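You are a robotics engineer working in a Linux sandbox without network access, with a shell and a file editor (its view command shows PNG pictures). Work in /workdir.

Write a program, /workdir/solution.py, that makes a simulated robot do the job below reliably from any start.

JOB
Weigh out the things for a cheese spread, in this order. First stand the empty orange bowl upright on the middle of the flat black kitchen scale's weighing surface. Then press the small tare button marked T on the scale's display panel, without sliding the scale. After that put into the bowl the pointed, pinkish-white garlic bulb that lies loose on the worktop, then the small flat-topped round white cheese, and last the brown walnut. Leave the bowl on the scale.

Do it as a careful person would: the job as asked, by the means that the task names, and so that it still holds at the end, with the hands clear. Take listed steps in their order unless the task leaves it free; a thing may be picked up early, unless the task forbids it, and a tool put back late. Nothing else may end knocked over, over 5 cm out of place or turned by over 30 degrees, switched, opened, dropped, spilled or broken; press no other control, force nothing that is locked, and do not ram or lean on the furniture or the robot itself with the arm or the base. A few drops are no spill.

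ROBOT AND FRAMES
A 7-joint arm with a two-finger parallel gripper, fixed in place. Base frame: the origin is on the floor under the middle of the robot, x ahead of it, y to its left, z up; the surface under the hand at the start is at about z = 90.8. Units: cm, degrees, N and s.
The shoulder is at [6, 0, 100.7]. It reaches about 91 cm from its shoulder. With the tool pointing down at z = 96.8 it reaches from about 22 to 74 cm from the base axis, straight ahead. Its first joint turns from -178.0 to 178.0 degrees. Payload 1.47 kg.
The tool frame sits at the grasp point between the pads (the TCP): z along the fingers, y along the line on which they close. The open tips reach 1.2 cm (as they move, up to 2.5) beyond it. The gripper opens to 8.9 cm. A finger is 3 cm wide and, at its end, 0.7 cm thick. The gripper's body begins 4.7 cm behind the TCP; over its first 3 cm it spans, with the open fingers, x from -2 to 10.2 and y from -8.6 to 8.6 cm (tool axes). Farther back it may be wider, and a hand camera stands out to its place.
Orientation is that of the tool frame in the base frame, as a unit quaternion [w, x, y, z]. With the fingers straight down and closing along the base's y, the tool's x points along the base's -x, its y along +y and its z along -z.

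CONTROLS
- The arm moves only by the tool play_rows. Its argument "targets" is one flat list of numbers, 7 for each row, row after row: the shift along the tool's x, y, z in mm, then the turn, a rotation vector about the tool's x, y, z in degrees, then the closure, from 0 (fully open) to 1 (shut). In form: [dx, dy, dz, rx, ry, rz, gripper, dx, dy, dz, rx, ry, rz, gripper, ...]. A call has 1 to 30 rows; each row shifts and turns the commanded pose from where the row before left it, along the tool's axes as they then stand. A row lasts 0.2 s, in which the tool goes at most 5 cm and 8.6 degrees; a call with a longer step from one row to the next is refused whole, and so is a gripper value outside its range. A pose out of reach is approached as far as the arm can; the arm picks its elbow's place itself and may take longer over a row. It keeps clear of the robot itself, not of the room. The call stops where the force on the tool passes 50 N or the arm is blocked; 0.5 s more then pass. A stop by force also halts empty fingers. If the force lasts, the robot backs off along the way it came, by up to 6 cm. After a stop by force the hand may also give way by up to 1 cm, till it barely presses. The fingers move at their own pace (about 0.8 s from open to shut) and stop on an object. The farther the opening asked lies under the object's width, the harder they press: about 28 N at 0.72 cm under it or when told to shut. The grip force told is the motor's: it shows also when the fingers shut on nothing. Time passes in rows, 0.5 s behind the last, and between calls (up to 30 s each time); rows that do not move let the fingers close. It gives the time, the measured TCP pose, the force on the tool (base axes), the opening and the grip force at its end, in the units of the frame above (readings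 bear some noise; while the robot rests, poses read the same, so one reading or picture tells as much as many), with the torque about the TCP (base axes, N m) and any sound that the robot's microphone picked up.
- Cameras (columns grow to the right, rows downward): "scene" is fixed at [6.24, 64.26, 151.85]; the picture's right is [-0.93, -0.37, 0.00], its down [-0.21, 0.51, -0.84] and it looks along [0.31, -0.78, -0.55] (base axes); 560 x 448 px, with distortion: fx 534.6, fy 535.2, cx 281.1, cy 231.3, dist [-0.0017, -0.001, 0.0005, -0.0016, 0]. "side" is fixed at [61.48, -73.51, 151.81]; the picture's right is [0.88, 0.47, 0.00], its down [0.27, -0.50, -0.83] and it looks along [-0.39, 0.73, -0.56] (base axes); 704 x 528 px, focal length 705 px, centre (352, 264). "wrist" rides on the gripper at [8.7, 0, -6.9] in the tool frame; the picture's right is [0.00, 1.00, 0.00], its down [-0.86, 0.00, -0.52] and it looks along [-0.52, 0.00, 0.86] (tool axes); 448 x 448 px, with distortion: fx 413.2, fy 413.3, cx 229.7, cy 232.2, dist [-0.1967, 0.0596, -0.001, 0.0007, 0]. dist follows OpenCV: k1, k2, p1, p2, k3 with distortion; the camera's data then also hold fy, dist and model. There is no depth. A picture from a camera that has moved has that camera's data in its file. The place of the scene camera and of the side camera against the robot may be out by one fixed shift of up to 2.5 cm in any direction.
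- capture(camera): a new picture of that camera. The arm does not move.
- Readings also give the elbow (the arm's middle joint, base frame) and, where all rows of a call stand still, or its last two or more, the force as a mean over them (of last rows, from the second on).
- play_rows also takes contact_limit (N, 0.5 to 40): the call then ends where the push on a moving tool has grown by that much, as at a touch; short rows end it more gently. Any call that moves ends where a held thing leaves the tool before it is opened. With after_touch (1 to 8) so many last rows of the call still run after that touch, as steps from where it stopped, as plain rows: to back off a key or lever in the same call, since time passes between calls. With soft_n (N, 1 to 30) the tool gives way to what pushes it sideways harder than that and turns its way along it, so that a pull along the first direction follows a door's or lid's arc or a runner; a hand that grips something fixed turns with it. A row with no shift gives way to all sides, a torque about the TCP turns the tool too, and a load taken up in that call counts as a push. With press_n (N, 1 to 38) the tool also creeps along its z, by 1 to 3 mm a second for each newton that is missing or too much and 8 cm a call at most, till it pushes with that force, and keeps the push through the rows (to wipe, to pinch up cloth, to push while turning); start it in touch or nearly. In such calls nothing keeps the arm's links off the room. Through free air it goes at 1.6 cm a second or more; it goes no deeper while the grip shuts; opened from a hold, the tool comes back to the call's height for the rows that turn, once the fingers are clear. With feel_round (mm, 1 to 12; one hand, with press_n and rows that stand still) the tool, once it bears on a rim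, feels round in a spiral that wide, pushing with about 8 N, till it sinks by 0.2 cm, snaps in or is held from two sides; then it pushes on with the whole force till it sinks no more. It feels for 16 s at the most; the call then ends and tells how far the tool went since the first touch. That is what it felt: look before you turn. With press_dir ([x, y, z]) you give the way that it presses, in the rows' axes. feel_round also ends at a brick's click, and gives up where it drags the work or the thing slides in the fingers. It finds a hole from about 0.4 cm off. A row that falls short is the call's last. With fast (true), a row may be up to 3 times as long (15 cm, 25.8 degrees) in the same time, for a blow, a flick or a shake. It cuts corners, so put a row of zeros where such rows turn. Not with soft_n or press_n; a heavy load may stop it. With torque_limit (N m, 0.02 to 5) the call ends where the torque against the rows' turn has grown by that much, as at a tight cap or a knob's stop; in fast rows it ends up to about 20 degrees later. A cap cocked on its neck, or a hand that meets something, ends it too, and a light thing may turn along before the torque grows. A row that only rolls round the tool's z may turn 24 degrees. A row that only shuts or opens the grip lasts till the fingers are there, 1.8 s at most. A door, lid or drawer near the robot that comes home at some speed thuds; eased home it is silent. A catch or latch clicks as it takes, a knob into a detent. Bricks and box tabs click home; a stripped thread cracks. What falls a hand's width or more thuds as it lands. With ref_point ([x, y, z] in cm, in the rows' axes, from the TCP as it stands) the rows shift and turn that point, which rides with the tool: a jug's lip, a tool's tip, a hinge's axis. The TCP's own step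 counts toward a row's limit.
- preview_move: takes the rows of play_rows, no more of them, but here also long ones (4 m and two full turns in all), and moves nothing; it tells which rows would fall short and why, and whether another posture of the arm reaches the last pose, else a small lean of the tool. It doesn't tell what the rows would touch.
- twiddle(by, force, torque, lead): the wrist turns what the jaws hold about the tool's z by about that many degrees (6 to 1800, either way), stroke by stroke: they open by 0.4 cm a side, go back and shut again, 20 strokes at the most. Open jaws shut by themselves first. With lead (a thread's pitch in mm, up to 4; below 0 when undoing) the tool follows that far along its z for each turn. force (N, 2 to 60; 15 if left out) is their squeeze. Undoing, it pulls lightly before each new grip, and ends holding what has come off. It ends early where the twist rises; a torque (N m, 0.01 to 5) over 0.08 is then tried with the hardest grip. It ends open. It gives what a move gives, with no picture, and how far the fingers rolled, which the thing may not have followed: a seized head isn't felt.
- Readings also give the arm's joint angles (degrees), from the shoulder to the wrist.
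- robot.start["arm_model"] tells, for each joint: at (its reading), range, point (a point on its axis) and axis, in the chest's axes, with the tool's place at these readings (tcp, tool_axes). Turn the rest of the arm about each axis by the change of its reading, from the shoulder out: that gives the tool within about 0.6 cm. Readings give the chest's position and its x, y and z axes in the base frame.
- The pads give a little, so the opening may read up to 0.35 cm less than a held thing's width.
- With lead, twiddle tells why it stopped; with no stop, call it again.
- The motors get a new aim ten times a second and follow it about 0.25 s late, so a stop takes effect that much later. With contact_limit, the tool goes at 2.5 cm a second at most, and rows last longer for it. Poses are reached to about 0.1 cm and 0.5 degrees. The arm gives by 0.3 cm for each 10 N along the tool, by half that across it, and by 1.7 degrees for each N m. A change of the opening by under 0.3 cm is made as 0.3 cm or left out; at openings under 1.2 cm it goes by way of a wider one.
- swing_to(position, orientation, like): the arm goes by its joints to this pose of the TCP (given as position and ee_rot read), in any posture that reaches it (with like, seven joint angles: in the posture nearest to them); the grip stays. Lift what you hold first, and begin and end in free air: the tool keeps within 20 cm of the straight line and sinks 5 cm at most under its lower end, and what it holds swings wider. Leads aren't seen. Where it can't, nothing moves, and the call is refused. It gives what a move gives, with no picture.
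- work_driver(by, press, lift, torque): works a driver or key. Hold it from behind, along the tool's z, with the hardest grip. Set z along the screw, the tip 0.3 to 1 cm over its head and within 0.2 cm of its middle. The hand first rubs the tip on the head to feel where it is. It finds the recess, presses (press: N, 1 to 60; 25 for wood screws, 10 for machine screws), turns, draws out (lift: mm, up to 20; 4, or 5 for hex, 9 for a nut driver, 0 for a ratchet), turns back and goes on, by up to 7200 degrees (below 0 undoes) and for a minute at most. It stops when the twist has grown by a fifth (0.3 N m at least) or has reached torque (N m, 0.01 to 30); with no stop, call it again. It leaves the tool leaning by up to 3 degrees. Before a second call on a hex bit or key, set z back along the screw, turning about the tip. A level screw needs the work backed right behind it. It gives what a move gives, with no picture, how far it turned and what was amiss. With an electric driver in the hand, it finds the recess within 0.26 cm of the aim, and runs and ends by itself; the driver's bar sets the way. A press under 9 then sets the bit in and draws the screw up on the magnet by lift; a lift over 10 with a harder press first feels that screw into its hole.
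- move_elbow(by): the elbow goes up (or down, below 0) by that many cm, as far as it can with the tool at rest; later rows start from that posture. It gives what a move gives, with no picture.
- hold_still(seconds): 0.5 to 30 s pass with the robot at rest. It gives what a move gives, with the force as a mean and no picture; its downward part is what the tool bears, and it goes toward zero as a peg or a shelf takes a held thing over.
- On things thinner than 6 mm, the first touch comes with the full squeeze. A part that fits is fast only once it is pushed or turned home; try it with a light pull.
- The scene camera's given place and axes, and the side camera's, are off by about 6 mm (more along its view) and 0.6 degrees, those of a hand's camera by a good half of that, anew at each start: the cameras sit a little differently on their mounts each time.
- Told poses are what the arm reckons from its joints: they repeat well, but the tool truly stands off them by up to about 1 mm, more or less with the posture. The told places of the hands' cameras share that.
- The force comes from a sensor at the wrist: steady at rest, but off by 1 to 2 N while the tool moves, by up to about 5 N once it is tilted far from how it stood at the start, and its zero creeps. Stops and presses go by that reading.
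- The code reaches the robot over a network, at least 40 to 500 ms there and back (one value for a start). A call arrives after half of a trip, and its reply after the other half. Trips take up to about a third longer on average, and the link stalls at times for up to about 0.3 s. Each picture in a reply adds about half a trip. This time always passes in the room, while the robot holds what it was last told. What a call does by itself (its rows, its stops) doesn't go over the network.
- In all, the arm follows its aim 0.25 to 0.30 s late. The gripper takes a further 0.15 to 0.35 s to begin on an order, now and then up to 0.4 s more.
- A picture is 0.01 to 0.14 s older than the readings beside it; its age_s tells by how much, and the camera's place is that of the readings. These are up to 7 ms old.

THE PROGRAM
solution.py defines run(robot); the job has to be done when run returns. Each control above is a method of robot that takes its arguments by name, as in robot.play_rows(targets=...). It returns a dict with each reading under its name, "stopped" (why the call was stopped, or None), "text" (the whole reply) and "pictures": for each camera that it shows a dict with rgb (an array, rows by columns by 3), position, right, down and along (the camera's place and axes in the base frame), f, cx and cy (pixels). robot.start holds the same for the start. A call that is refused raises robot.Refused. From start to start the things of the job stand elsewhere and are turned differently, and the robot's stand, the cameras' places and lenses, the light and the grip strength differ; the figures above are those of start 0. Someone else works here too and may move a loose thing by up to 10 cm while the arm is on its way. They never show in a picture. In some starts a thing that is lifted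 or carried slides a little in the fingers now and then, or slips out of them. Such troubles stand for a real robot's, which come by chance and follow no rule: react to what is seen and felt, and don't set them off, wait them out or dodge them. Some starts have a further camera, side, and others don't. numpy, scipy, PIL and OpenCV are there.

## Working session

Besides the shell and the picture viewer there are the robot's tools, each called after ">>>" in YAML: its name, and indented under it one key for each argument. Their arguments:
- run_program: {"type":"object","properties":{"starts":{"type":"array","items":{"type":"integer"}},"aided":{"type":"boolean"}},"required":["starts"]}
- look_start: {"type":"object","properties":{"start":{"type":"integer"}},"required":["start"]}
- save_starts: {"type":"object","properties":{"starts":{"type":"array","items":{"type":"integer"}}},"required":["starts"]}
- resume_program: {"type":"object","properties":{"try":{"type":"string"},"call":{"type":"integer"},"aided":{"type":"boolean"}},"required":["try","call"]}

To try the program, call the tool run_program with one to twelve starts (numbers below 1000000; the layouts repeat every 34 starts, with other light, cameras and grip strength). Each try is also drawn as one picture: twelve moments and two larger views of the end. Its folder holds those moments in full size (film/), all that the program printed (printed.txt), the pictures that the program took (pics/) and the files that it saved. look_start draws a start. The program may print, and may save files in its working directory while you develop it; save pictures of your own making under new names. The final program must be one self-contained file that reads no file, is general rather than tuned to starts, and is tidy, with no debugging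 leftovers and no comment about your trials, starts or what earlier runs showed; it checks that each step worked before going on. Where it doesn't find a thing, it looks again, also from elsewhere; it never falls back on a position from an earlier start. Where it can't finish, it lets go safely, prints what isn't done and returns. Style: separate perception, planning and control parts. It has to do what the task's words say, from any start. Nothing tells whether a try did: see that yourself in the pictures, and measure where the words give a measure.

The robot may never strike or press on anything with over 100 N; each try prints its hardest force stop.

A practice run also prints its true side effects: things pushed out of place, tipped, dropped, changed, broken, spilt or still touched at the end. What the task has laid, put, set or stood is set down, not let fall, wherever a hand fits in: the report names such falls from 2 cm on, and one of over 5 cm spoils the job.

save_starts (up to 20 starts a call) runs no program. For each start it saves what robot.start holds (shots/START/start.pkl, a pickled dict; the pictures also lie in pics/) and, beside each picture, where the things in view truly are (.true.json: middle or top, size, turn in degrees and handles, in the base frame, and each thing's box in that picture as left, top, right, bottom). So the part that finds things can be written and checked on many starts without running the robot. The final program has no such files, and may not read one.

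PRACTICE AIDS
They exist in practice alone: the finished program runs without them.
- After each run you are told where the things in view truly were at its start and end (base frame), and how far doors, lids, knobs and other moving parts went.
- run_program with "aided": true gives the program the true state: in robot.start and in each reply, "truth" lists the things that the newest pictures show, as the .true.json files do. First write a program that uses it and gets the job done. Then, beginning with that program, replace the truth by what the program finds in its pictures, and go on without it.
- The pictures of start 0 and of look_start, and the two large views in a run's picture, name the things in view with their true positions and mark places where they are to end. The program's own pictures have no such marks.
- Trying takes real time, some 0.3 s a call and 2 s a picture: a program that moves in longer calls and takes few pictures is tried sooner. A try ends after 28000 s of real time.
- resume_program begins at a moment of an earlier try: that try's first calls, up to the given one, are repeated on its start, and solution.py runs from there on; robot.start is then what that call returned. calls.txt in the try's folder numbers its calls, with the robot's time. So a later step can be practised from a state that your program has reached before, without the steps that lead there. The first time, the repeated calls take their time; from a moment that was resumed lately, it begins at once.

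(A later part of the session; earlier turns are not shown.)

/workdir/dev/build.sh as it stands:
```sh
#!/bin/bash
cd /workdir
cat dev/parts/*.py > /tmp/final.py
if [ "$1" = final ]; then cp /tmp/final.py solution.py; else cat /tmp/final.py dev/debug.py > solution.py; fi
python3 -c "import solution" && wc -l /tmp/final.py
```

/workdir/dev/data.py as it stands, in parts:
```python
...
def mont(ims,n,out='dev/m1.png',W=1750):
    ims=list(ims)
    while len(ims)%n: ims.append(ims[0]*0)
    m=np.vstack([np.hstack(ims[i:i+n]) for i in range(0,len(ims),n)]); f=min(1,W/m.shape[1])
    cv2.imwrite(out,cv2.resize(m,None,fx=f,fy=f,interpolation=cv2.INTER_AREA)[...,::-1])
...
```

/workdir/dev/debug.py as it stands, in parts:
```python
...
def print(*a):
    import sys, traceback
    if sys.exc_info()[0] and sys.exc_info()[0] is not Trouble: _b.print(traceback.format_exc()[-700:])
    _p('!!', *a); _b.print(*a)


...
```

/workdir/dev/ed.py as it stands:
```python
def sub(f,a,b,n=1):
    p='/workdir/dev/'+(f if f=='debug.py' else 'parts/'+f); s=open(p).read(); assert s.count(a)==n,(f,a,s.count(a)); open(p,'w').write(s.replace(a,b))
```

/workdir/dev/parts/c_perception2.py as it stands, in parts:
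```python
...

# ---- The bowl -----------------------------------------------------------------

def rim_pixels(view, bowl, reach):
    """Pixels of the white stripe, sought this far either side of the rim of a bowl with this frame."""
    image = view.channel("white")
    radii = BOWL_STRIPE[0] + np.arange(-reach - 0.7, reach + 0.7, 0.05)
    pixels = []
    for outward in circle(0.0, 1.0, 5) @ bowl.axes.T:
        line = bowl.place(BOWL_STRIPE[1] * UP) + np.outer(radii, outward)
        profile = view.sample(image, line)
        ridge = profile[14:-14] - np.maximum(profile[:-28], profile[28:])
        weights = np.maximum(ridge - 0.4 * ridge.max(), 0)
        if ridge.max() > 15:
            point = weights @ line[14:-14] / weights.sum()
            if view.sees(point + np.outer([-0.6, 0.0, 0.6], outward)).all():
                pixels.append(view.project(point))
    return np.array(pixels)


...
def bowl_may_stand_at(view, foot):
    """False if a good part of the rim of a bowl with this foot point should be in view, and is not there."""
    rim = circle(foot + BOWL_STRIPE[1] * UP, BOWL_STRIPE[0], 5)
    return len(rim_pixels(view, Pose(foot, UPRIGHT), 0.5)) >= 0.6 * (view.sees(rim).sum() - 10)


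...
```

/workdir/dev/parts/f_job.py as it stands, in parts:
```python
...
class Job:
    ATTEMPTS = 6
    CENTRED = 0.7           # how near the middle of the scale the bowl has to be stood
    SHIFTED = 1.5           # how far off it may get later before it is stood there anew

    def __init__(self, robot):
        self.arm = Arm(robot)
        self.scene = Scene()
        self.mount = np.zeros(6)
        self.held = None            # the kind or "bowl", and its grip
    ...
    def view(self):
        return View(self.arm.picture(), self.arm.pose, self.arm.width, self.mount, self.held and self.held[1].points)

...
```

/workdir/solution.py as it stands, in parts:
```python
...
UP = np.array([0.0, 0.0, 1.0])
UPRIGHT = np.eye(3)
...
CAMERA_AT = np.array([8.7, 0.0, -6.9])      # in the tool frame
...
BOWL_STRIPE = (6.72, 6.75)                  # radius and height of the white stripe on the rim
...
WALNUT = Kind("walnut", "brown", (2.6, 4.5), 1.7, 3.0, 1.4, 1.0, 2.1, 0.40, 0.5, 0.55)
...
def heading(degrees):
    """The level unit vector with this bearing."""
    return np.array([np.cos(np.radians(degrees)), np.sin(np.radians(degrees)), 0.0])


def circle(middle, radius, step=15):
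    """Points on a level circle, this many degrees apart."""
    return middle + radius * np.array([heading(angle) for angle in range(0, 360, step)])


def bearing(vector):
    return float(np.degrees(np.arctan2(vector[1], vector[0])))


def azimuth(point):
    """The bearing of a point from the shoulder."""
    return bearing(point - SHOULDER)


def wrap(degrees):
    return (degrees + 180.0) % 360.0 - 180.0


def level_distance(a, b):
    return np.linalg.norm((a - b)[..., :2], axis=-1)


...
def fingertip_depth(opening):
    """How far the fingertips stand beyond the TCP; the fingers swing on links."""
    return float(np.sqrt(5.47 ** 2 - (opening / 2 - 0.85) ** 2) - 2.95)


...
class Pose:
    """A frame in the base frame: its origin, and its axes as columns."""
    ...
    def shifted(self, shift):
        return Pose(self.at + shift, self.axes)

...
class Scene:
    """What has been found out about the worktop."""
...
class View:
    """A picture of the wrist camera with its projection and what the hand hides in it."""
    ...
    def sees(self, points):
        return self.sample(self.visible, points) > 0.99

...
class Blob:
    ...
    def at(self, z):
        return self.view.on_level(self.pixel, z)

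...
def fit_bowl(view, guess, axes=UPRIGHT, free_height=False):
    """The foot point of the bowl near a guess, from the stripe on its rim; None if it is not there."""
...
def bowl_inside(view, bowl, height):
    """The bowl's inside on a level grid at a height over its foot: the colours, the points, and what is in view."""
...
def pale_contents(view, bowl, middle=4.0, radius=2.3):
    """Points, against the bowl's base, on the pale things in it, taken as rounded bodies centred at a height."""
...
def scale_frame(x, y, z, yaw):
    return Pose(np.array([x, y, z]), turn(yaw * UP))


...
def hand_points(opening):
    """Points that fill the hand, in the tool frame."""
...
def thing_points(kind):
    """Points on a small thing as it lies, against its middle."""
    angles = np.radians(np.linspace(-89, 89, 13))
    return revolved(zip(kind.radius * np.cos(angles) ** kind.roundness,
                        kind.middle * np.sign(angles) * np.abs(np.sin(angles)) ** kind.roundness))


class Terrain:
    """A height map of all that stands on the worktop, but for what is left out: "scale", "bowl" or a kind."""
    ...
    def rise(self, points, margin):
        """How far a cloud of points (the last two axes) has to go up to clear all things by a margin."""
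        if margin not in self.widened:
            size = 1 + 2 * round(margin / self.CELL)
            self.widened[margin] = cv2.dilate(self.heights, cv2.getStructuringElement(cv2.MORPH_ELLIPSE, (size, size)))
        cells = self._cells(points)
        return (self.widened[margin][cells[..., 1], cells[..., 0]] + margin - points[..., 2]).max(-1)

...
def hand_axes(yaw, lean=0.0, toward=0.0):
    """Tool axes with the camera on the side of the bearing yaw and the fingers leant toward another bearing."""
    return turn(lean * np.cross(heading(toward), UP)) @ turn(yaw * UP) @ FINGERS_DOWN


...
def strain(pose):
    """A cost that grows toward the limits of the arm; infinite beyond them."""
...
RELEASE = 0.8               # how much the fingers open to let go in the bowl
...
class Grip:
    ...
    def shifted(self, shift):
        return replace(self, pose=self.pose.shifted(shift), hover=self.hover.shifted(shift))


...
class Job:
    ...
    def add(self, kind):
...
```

View /workdir/runs/035_start159/film.png

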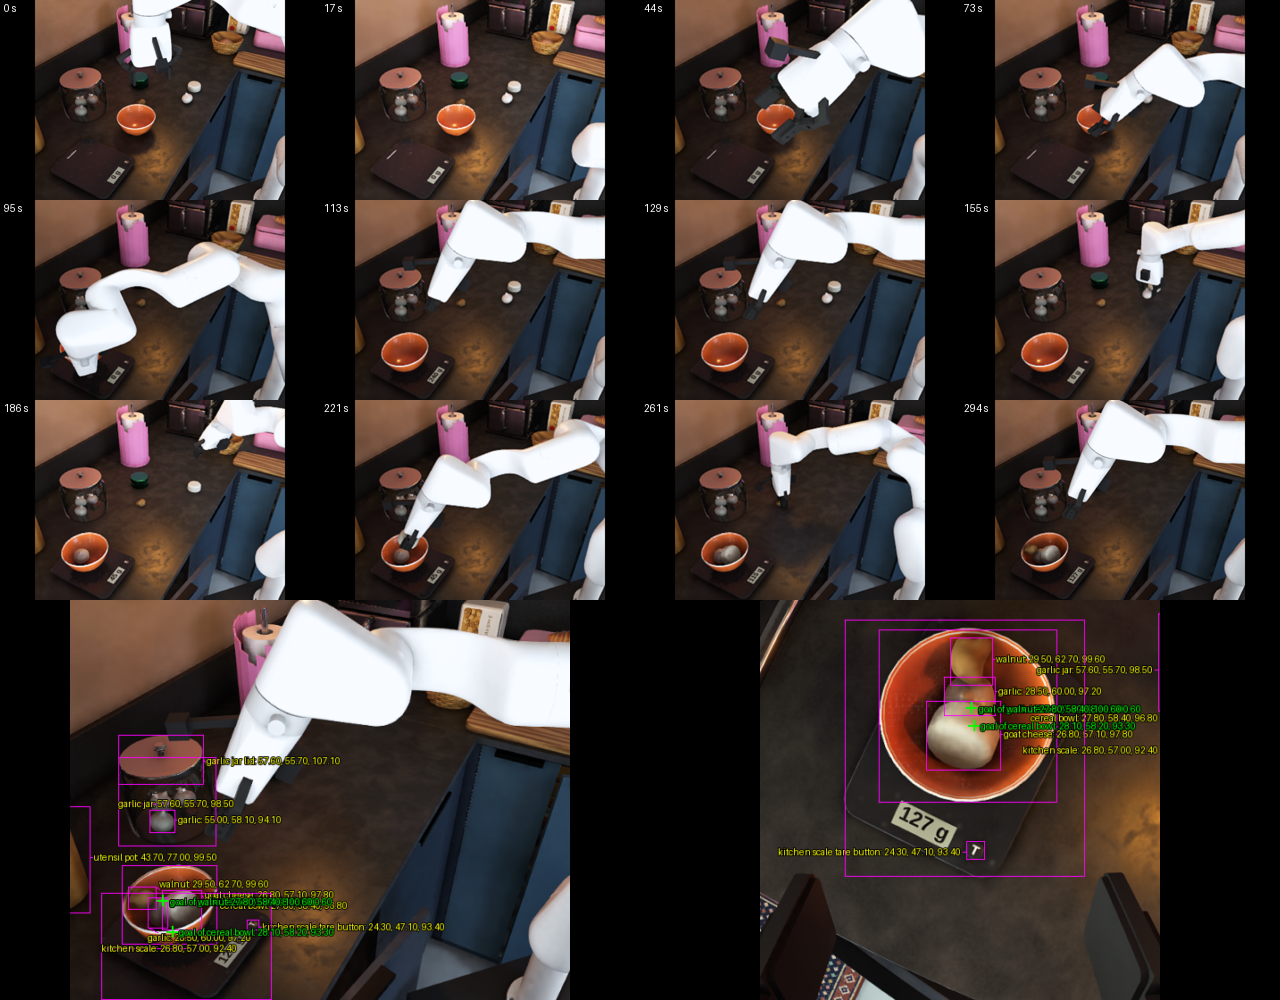

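```bash
cd /workdir && cat > dev/t_wal.py <<'EOF'
import json, cv2, glob, sys, numpy as np
sys.path.insert(0,'.')
from solution import *
def load(f, opening=8.9):
    p=json.load(open(f[:-3]+'json')); p['rgb']=cv2.cvtColor(cv2.imread(f),cv2.COLOR_BGR2RGB)
    C=np.array([p[k] for k in('right','down','along')]).T
    T=np.array([[0,1,0],[-0.856,0,-0.517],[-0.517,0,0.856]]).T
    R=C@T.T; tool=Pose(np.array(p['position'])-R@CAMERA_AT,R)
    return View(p,tool,opening)
for run,foot in (('035_start159',[27.8,58.4,93.3]),('035_start160',[27.9,48.8,92.7]),('035_start152',[21.5,44.8,93.8]),('035_start154',[19.8,49.6,93.5])):
    foot=np.array(foot)
    fs=sorted(glob.glob(f'runs/{run}/pics/*wrist.png'))
    v=[v for v in map(load,fs[-12:-2]) if fit_bowl(v,foot) is not None and v.camera.at[2]>foot[2]+25][-1]
    foot=fit_bowl(v,foot)
    sc=Scene(foot[2]-1.8,scale_frame(*foot,0),foot,pale_contents(v,foot))
    out=azimuth(foot)
    sc.contents[level_distance(sc.contents,-1.7*heading(out))<4,2]+=1.6
    terrain=Terrain(sc); kind=WALNUT; width=2.9
    middle=np.array([0.55,0,fingertip_depth(width)-0.9]); pts=thing_points(kind)
    hand=hand_points(width+RELEASE)-middle
    spots=np.array([(x,y,0.0) for x,y in product(np.arange(-3.6,3.7,0.3),repeat=2) if np.hypot(x,y)<3.7])
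    ang=np.array([wrap(bearing(s)-out) for s in spots]); best={}
    for roll,pitch in product(range(-120,121,15),(0,-28,-14,15,30,42)):
        axes=hand_axes(out-roll,pitch,out-roll)
        fh=terrain.rise(foot+spots[:,None]+hand@axes.T,0.2); ft=terrain.rise(foot+spots[:,None]+pts@axes.T,0.0); h=np.maximum(fh,ft); c=h+0.7*(h-ft)
        for sec in range(-180,180,30):
            m=np.nonzero(np.abs(wrap(ang-sec))<=15)[0]; b=m[c[m].argmin()]
            pose=Pose(foot+spots[b]+h[b]*UP-axes@middle,axes); s=strain(pose)+strain(pose.shifted(8*UP))+0.005*abs(pitch)
            if c[b]+s<best.get(sec,(99,))[0]: best[sec]=(c[b]+s,h[b],ft[b],s,roll,pitch,np.hypot(*spots[b][:2]))
    print(run)
    for sec in sorted(best): print('  %4d cost %.2f h %.2f rest %.2f strain %.2f roll %d pitch %d r %.1f'%(sec,*best[sec]))
EOF
python3 dev/t_wal.py
```

```text
035_start159
  -180 cost 8.87 h 8.79 rest 8.79 strain 0.08 roll 0 pitch 15 r 3.7
  -150 cost 8.92 h 8.74 rest 8.74 strain 0.18 roll -15 pitch 15 r 3.5
  -120 cost 8.88 h 8.24 rest 8.17 strain 0.59 roll -60 pitch 42 r 3.4
   -90 cost 9.03 h 7.88 rest 7.81 strain 1.11 roll -75 pitch 42 r 3.2
   -60 cost 9.42 h 8.40 rest 7.62 strain 0.47 roll 45 pitch 42 r 3.6
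   -30 cost 8.39 h 7.97 rest 7.97 strain 0.42 roll 45 pitch 30 r 3.7
     0 cost 8.61 h 8.37 rest 8.37 strain 0.24 roll 15 pitch 30 r 3.7
    30 cost 8.77 h 8.44 rest 8.44 strain 0.32 roll -30 pitch 30 r 3.6
    60 cost 9.63 h 9.29 rest 9.29 strain 0.34 roll 0 pitch 15 r 0.7
    90 cost 9.38 h 8.77 rest 8.76 strain 0.60 roll 60 pitch 42 r 3.3
   120 cost 8.98 h 8.86 rest 8.82 strain 0.09 roll 0 pitch 15 r 3.6
   150 cost 8.88 h 8.80 rest 8.80 strain 0.08 roll 0 pitch 15 r 3.6
035_start160
  -180 cost 8.97 h 8.97 rest 8.97 strain 0.00 roll 0 pitch 0 r 3.6
  -150 cost 8.97 h 8.94 rest 8.92 strain 0.01 roll 0 pitch 0 r 3.6
  -120 cost 8.41 h 7.78 rest 7.78 strain 0.63 roll -90 pitch -14 r 3.6
   -90 cost 7.77 h 7.07 rest 7.07 strain 0.70 roll -90 pitch -28 r 3.6
   -60 cost 8.21 h 7.39 rest 7.39 strain 0.82 roll -90 pitch -28 r 3.6
   -30 cost 8.60 h 8.26 rest 8.26 strain 0.33 roll 45 pitch 15 r 3.6
     0 cost 8.89 h 8.65 rest 8.65 strain 0.24 roll 15 pitch 30 r 3.7
    30 cost 9.02 h 8.69 rest 8.67 strain 0.32 roll -30 pitch 30 r 3.6
    60 cost 9.25 h 8.94 rest 8.93 strain 0.31 roll 0 pitch 0 r 2.3
    90 cost 9.15 h 8.94 rest 8.93 strain 0.20 roll 0 pitch 0 r 2.7
   120 cost 9.02 h 8.94 rest 8.93 strain 0.07 roll 0 pitch 0 r 3.3
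   150 cost 9.01 h 9.00 rest 9.00 strain 0.01 roll 0 pitch 0 r 3.7Traceback (most recent call last):
  File "/workdir/dev/t_wal.py", line 13, in <module>
    v=[v for v in map(load,fs[-12:-2]) if fit_bowl(v,foot) is not None and v.camera.at[2]>foot[2]+25][-1]
      ~~~~~~~~~~~~~~~~~~~~~~~~~~~~~~~~~~~~~~~~~~~~~~~~~~~~~~~~~~~~~~~~~~~~~~~~~~~~~~~~~~~~~~~~~~~~~~~^^^^
IndexError: list index out of range
```

```bash
cd /workdir && cat > dev/t_wal2.py <<'EOF'
import json, cv2, glob, sys, numpy as np
sys.path.insert(0,'.'); sys.path.insert(0,'dev')
from data import mont
from solution import *
def load(f, opening=8.9):
    p=json.load(open(f[:-3]+'json')); p['rgb']=cv2.cvtColor(cv2.imread(f),cv2.COLOR_BGR2RGB)
    C=np.array([p[k] for k in('right','down','along')]).T
    T=np.array([[0,1,0],[-0.856,0,-0.517],[-0.517,0,0.856]]).T
    R=C@T.T; tool=Pose(np.array(p['position'])-R@CAMERA_AT,R)
    return View(p,tool,opening)
RUNS={'035_start151':[7.1,57.2,92.8],'035_start152':[21.5,44.8,93.8],'035_start153':[25.7,50.9,91.9],'035_start154':[19.8,49.6,93.5],'035_start155':[38.3,37.1,93.3],'035_start156':[11.5,50.2,92.1],'035_start157':[38.2,30.1,92.9],'035_start158':[28.0,37.8,92.9],'035_start159':[27.8,58.4,93.3],'035_start160':[27.9,48.8,92.7],'034_start139':[19.2,66.0,93.7],'034_start148':[55.4,22.3,93.2]}
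def before_walnut(run):
    fs=sorted(glob.glob(f'runs/{run}/pics/*wrist.png')); last=load(fs[-1])
    v=[v for v in map(load,fs[-30:-2]) if np.linalg.norm(v.camera.at-last.camera.at)<1.5][-1]
    return v,fit_bowl(v,np.array(RUNS[run]),free_height=True)
if __name__=='__main__':
    ims=[]
    for run in RUNS:
        v,foot=before_walnut(run)
        c=pale_contents(v,foot)
        col,pts,ins=bowl_inside(v,foot,4.0)
        im=cv2.resize(np.clip(col,0,255).astype(np.uint8),None,fx=2,fy=2); m=np.zeros(col.shape[:2],np.uint8)
        m[np.rint(c[:,1]*10+80).astype(int),np.rint(c[:,0]*10+80).astype(int)]=1
        cv2.drawContours(im,cv2.findContours(cv2.resize(m,None,fx=2,fy=2),0,1)[0],-1,(0,255,0),1); cv2.putText(im,run[-3:],(5,22),0,0.7,(255,255,0),2); ims.append(im)
    mont(ims,4,W=1288)
EOF
python3 dev/t_wal2.py
```

```text
(no output)
```

View /workdir/dev/m1.png

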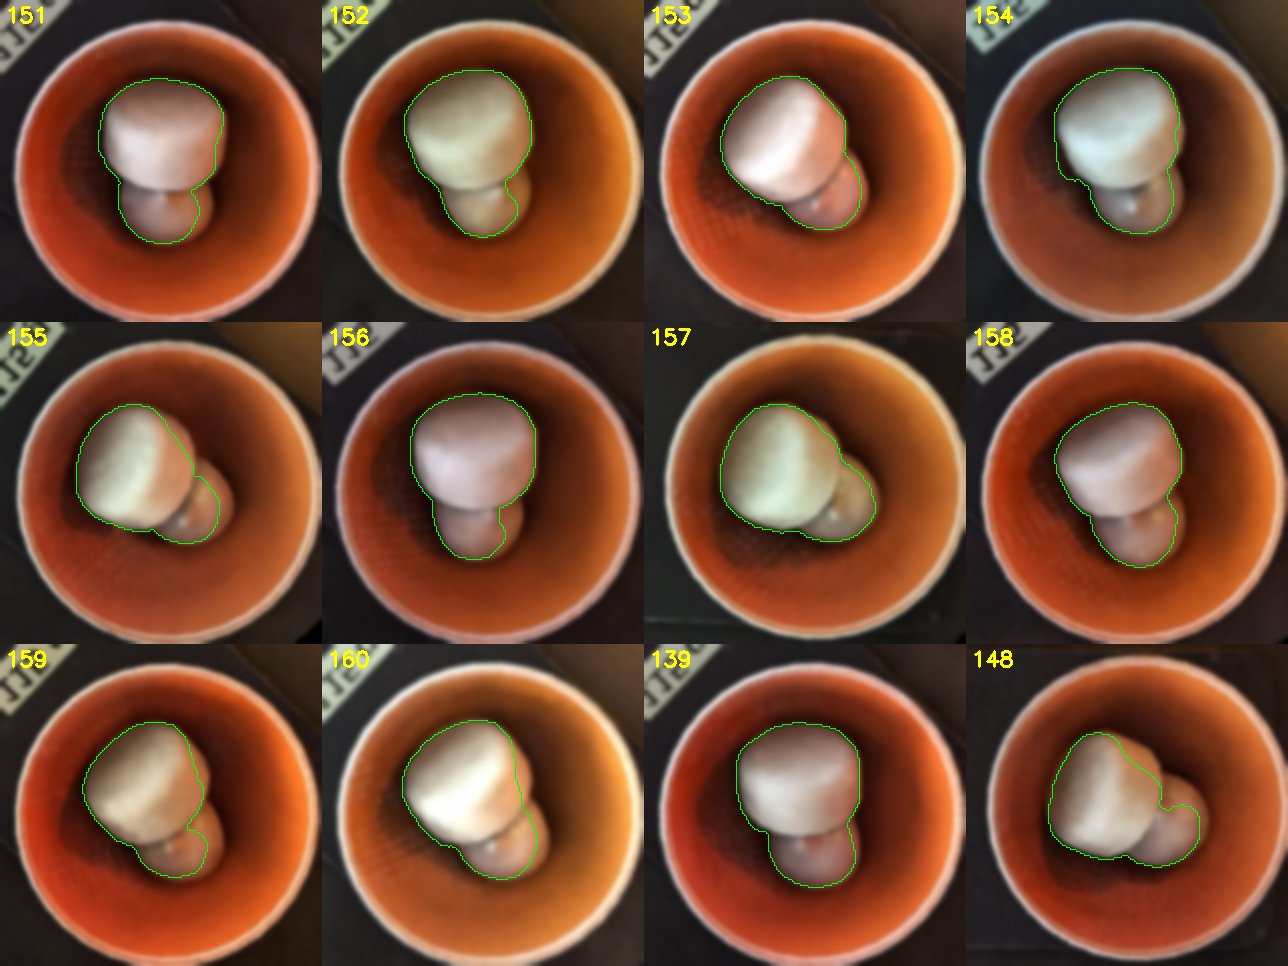

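```bash
cd /workdir && cat > dev/t_wal.py <<'EOF'
import sys; sys.path.insert(0,'dev')
from t_wal2 import *
from multiprocessing import Pool
def one(run):
    v,foot=before_walnut(run)
    sc=Scene(foot[2]-1.8,scale_frame(*foot,0),foot,pale_contents(v,foot))
    out=azimuth(foot)
    sc.contents[level_distance(sc.contents,-1.9*heading(out))<4,2]+=1.6
    terrain=Terrain(sc); kind=WALNUT; width=2.9; txt=run[-3:]
    middle=np.array([0.55,0,fingertip_depth(width)-0.9]); pts=thing_points(kind)
    hand=hand_points(width+RELEASE)-middle; hand=hand[hand[:,2]>-12]
    for R in (3.7,4.9):
        spots=np.array([(x,y,0.0) for x,y in product(np.arange(-4.8,4.9,0.3),repeat=2) if np.hypot(x,y)<R])
        ang=np.array([wrap(bearing(s)-out) for s in spots]); best={}
        for roll,pitch in product(range(-120,121,15),(0,-28,-14,15,30,42)):
            axes=hand_axes(out-roll,pitch,out-roll)
            fh=terrain.rise(foot+spots[:,None]+hand@axes.T,0.2); ft=terrain.rise(foot+spots[:,None]+pts@axes.T,0.0); h=np.maximum(fh,ft); c=h+0.7*(h-ft)
            for sec,w in ((-75,40),(0,35),(75,40)):
                m=np.nonzero(np.abs(wrap(ang-sec))<=w)[0]; b=m[c[m].argmin()]
                pose=Pose(foot+spots[b]+h[b]*UP-axes@middle,axes); s=strain(pose)+strain(pose.shifted(8*UP))+0.005*abs(pitch)
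                if c[b]+s<best.get(sec,(99,))[0]: best[sec]=(c[b]+s,h[b],ft[b],roll,pitch,np.hypot(*spots[b][:2]),ang[b])
        txt+='\n  R%.1f '%R+' | '.join('c%.1f h%.1f rest%.1f roll%4d p%3d r%.1f a%4d'%best[s] for s in sorted(best))
    return txt
print('\n'.join(Pool(4).map(one,list(RUNS))))
EOF
python3 dev/t_wal.py
```

```text
151
  R3.7 c9.0 h8.4 rest8.4 roll -60 p 30 r3.6 a-113 | c8.5 h8.3 rest8.3 roll   0 p 30 r3.6 a  -3 | c8.8 h8.5 rest8.5 roll -30 p 30 r3.7 a  36
  R4.9 c8.1 h7.5 rest7.3 roll  45 p 42 r4.7 a -43 | c7.3 h7.3 rest7.3 roll   0 p 15 r3.9 a   5 | c8.2 h7.5 rest7.1 roll -60 p 30 r4.6 a  59
152
  R3.7 c8.0 h7.2 rest7.2 roll  60 p-28 r3.6 a -80 | c7.9 h7.6 rest7.4 roll  30 p  0 r3.6 a -22 | c8.4 h7.8 rest7.8 roll -75 p-28 r3.7 a  74
  R4.9 c8.0 h7.2 rest7.2 roll  60 p-28 r3.6 a -80 | c6.8 h6.8 rest6.8 roll   0 p  0 r4.1 a   2 | c7.8 h7.5 rest7.5 roll -45 p  0 r4.3 a  44
153
  R3.7 c8.2 h7.3 rest7.3 roll -90 p-28 r3.6 a -78 | c8.4 h8.2 rest8.2 roll  15 p 15 r3.7 a -14 | c9.2 h8.8 rest8.8 roll  60 p 15 r3.6 a 101
  R4.9 c8.0 h7.6 rest7.6 roll  60 p 15 r4.0 a -56 | c7.5 h7.2 rest6.9 roll   0 p 15 r4.2 a   0 | c8.0 h7.5 rest7.2 roll -45 p 30 r4.7 a  47
154
  R3.7 c8.5 h8.1 rest8.1 roll  45 p 30 r3.7 a -39 | c8.4 h8.1 rest8.1 roll  30 p 30 r3.7 a -19 | c9.0 h8.1 rest8.0 roll -90 p-28 r3.6 a  80
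  R4.9 c7.8 h7.2 rest7.0 roll  45 p  0 r4.0 a -48 | c7.4 h7.2 rest7.1 roll   0 p 30 r4.0 a   2 | c8.0 h7.6 rest7.6 roll -45 p 30 r4.8 a  44
155
  R3.7 c7.7 h7.0 rest7.0 roll -90 p-28 r3.5 a -80 | c8.4 h8.2 rest8.2 roll  30 p  0 r3.6 a -25 | c8.9 h8.4 rest8.4 roll -75 p-14 r3.6 a  88
  R4.9 c7.3 h7.1 rest7.1 roll  30 p  0 r4.0 a -36 | c6.8 h6.8 rest6.8 roll   0 p  0 r4.0 a  -1 | c8.1 h7.5 rest7.2 roll -45 p 30 r4.6 a  51
156
  R3.7 c8.3 h7.6 rest7.6 roll  75 p-28 r3.6 a -88 | c7.9 h7.4 rest7.0 roll  30 p  0 r3.7 a -28 | c8.7 h8.6 rest8.6 roll -30 p  0 r3.7 a  41
  R4.9 c7.8 h7.2 rest7.0 roll  45 p 42 r4.7 a -44 | c7.2 h7.1 rest7.1 roll  15 p  0 r3.8 a -12 | c8.0 h7.5 rest7.2 roll -45 p 15 r4.3 a  45
157
  R3.7 c8.2 h7.5 rest7.4 roll  75 p-28 r3.6 a -67 | c8.4 h8.0 rest8.0 roll -15 p-14 r3.7 a  11 | c8.3 h7.9 rest7.9 roll -60 p-28 r3.6 a  71
  R4.9 c7.3 h6.9 rest6.9 roll  45 p-14 r4.2 a -43 | c7.0 h6.7 rest6.7 roll   0 p-14 r4.2 a   1 | c8.0 h7.5 rest7.2 roll -45 p-14 r4.5 a  43
158
  R3.7 c8.2 h7.7 rest7.6 roll  60 p-28 r3.6 a -59 | c8.2 h8.1 rest8.1 roll  15 p  0 r3.6 a -11 | c8.5 h7.9 rest7.7 roll -75 p-28 r3.6 a  78
  R4.9 c7.8 h7.3 rest7.3 roll  60 p-28 r4.5 a -59 | c7.1 h7.1 rest7.0 roll   0 p  0 r4.2 a   0 | c7.6 h7.1 rest6.7 roll -45 p-14 r4.3 a  42
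159
  R3.7 c8.5 h7.9 rest7.7 roll  45 p 30 r3.5 a -38 | c8.2 h7.9 rest7.9 roll  30 p 30 r3.6 a -28 | c8.9 h8.6 rest8.6 roll -30 p 30 r3.4 a  35
  R4.9 c8.0 h7.5 rest7.2 roll  45 p 30 r4.7 a -43 | c7.5 h7.2 rest7.1 roll   0 p 42 r4.1 a   2 | c8.0 h7.5 rest7.3 roll -45 p 30 r4.7 a  46
160
  R3.7 c7.8 h7.1 rest7.1 roll -90 p-28 r3.6 a -90 | c8.3 h8.1 rest8.1 roll  30 p 15 r3.7 a -31 | c9.1 h8.9 rest8.9 roll  15 p  0 r3.3 a 113
  R4.9 c7.7 h7.1 rest7.1 roll  60 p  0 r3.9 a -57 | c7.5 h7.3 rest7.2 roll   0 p 15 r3.9 a   1 | c8.0 h7.6 rest7.6 roll -45 p 30 r4.8 a  45
139
  R3.7 c8.9 h8.2 rest8.2 roll  45 p 42 r3.7 a -43 | c8.6 h8.4 rest8.4 roll   0 p 42 r3.6 a   1 | c8.9 h8.6 rest8.6 roll -30 p 42 r3.6 a  35
  R4.9 c8.2 h7.8 rest7.7 roll  30 p 42 r4.9 a -36 | c7.8 h7.3 rest7.0 roll   0 p 42 r4.6 a   0 | c8.5 h7.7 rest7.5 roll -45 p 42 r4.8 a  41
148
  R3.7 c8.0 h7.0 rest6.5 roll  60 p  0 r3.7 a -59 | c8.0 h7.6 rest7.5 roll  15 p 30 r3.6 a   0 | c8.7 h8.4 rest8.4 roll -30 p 30 r3.6 a  40
  R4.9 c8.0 h7.2 rest6.7 roll  45 p 42 r4.5 a -44 | c7.2 h7.2 rest7.2 roll   0 p 15 r4.0 a   1 | c8.0 h7.6 rest7.3 roll -30 p 15 r4.0 a  38
```

```bash
cd /workdir && python3 - <<'EOF'
import sys; sys.path.insert(0,'dev')
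from ed import sub
sub('c_perception2.py', """    rim = circle(foot + BOWL_STRIPE[1] * UP, BOWL_STRIPE[0], 5)
    return len(rim_pixels(view, Pose(foot, UPRIGHT), 0.5)) >= 0.6 * (view.sees(rim).sum() - 10)
""", """    band = np.array([circle(foot + BOWL_STRIPE[1] * UP, BOWL_STRIPE[0] + offset, 5) for offset in ACROSS_STRIPE])
    return len(rim_pixels(view, Pose(foot, UPRIGHT), 0.5)) >= 0.6 * (view.sees(band).all(0).sum() - 6)
""")
sub('c_perception2.py', "np.outer([-0.6, 0.0, 0.6], outward)", "np.outer(ACROSS_STRIPE, outward)")
sub('c_perception2.py', """# ---- The bowl -----------------------------------------------------------------

""", """# ---- The bowl -----------------------------------------------------------------

ACROSS_STRIPE = (-0.6, 0.0, 0.6)        # the stripe counts only where all of this is in view


""")
sub('f_job.py', "ATTEMPTS = 6", "ATTEMPTS = 9")
EOF
dev/build.sh final && cp solution.py dev/final_v5.py && cat >> solution.py <<'EOF'


_achieve = Job.achieve
def achieve(self, what, action, check):
    self.blocked = any(word in what for word in ("stand the", "garlic", "walnut"))
    result = _achieve(self, what, action, check)
    print(what, result, "blocked" if self.blocked else "", len(self.scene.standing))
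    return result
Job.achieve = achieve
EOF
```

```text
1546 /tmp/final.py
```

>>> run_program:
  starts: [5,12]
  aided: true

```text
start 5: the program ran to its end; ended at 463 s after 349 calls; force stops 0; side effects: none; picture: runs/036_start5/film.png
truly, at the start (base frame, cm): cereal bowl middle [49.6, 37.3, 93.7], turned -154.0 degrees; kitchen scale pan top [31.5, 45.6, 92.0], turned -48.0 degrees; kitchen scale tare button middle [27.5, 34.5, 92.1], slid to -0.0 (shut 0.0, open 0.2); garlic middle [55.0, 9.4, 92.5], turned 57.0 degrees; goat cheese middle [64.0, -4.5, 91.7], turned 66.0 degrees; walnut middle [65.5, 21.9, 91.4], turned -98.0 degrees
truly, at the end (base frame, cm): cereal bowl middle [31.5, 45.4, 95.5], turned -136.0 degrees; kitchen scale pan top [31.5, 45.6, 92.0], turned -48.0 degrees; kitchen scale tare button middle [27.5, 34.5, 92.1], slid to -0.0 (shut 0.0, open 0.2); garlic middle [31.7, 46.7, 95.8], turned 99.0 degrees; goat cheese middle [30.3, 43.6, 96.9], turned 135.0 degrees; walnut middle [35.2, 47.1, 96.6], turned -60.0 degrees; kitchen scale middle [30.2, 44.4, 91.1], turned -48.0 degrees; garlic jar lid middle [60.1, 54.5, 105.8], turned -138.0 degrees; wooden spoon middle [43.0, 75.4, 106.6], turned -139.0 degrees; garlic jar middle [60.1, 54.5, 97.2], turned -138.0 degrees; garlic middle [57.6, 56.9, 92.8], turned 69.0 degrees
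truly, parts that move: kitchen scale tare button slides from 0 (shut) to 2 (open) mm: -0 at the start, -0 to 2 on the way, -0 at the end
find the scale True  4753
stand the bowl on the middle of the scale True  4290
press the tare button True  4290
put the garlic into the bowl True  4994
put the cheese into the bowl True  4994
put the walnut into the bowl True  4684
leave the bowl on the scale True  4684
Done: the bowl stands on the tared scale with the garlic, the cheese and the walnut in it.

start 12: the program ran to its end; ended at 495 s after 343 calls; force stops 0; side effects: none; picture: runs/036_start12/film.png
truly, at the start (base frame, cm): cereal bowl middle [54.9, 5.5, 94.9], turned -175.0 degrees; kitchen scale pan top [55.3, 22.2, 93.2], turned -90.0 degrees; kitchen scale tare button middle [44.9, 16.7, 93.3], slid to -0.0 (shut 0.0, open 0.2); garlic middle [40.1, -0.9, 93.7], turned 108.0 degrees; goat cheese middle [45.7, -35.1, 92.9], turned 101.0 degrees; walnut middle [53.2, -16.4, 92.5], turned 20.0 degrees
truly, at the end (base frame, cm): cereal bowl middle [55.4, 22.0, 96.7], turned -163.0 degrees; kitchen scale pan top [55.3, 22.2, 93.2], turned -90.0 degrees; kitchen scale tare button middle [44.9, 16.7, 93.3], slid to -0.0 (shut 0.0, open 0.2); garlic middle [56.7, 22.4, 97.0], turned 133.0 degrees; goat cheese middle [53.4, 21.3, 98.0], turned 158.0 degrees; walnut middle [58.8, 20.1, 97.5], turned 32.0 degrees; kitchen scale middle [53.5, 22.2, 92.3], turned -90.0 degrees; garlic jar lid middle [82.5, 8.6, 107.0], turned -180.0 degrees; wooden spoon middle [83.7, 35.5, 107.8], turned 180.0 degrees; garlic jar middle [82.5, 8.6, 98.4], turned -180.0 degrees; garlic middle [82.2, 12.0, 94.0], turned 27.0 degrees
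truly, parts that move: kitchen scale tare button slides from 0 (shut) to 2 (open) mm: -0 at the start, -0 to 2 on the way, -0 at the end
find the scale True  3487
stand the bowl on the middle of the scale True  3667
press the tare button True  3667
put the garlic into the bowl True  3521
put the cheese into the bowl True  3521
put the walnut into the bowl True  3943
leave the bowl on the scale True  3943
Done: the bowl stands on the tared scale with the garlic, the cheese and the walnut in it.
```

```bash
cd /workdir && dev/build.sh final && cmp solution.py dev/final_v5.py && awk 'length>120' solution.py | wc -l && grep -n -i -E "truth|open\(|pickle|debug|TODO|start [0-9]|trial|imwrite" solution.py; grep -n "print(" solution.py; python3 - <<'EOF'
import ast, re
src=open('solution.py').read(); tree=ast.parse(src); names=set()
for n in ast.walk(tree):
    if isinstance(n,(ast.FunctionDef,ast.ClassDef)): names.add(n.name)
    elif isinstance(n,ast.Name) and isinstance(n.ctx,ast.Store): names.add(n.id)
    elif isinstance(n,ast.Attribute) and isinstance(n.ctx,ast.Store): names.add(n.attr)
    elif isinstance(n,ast.alias): names.add(n.asname or n.name)
    elif isinstance(n,ast.arg): names.add(n.arg)
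print('unused:',[n for n in sorted(names) if len(re.findall(r'\b'+re.escape(n)+r'\b',src))<2])
EOF
```

```text
1546 /tmp/final.py
0
1409:                print(f"Trying to put it back: {trouble}.")
1515:            print(f"Trying to {what}: {trouble}.")
1519:            print(f"Trying to get clear: {trouble}.")
1540:                print("Not done: " + "; ".join(what for what, _, _ in steps[number:]) + ".")
1542:        print("Done: the bowl stands on the tared scale with the garlic, the cheese and the walnut in it.")
unused: []
```

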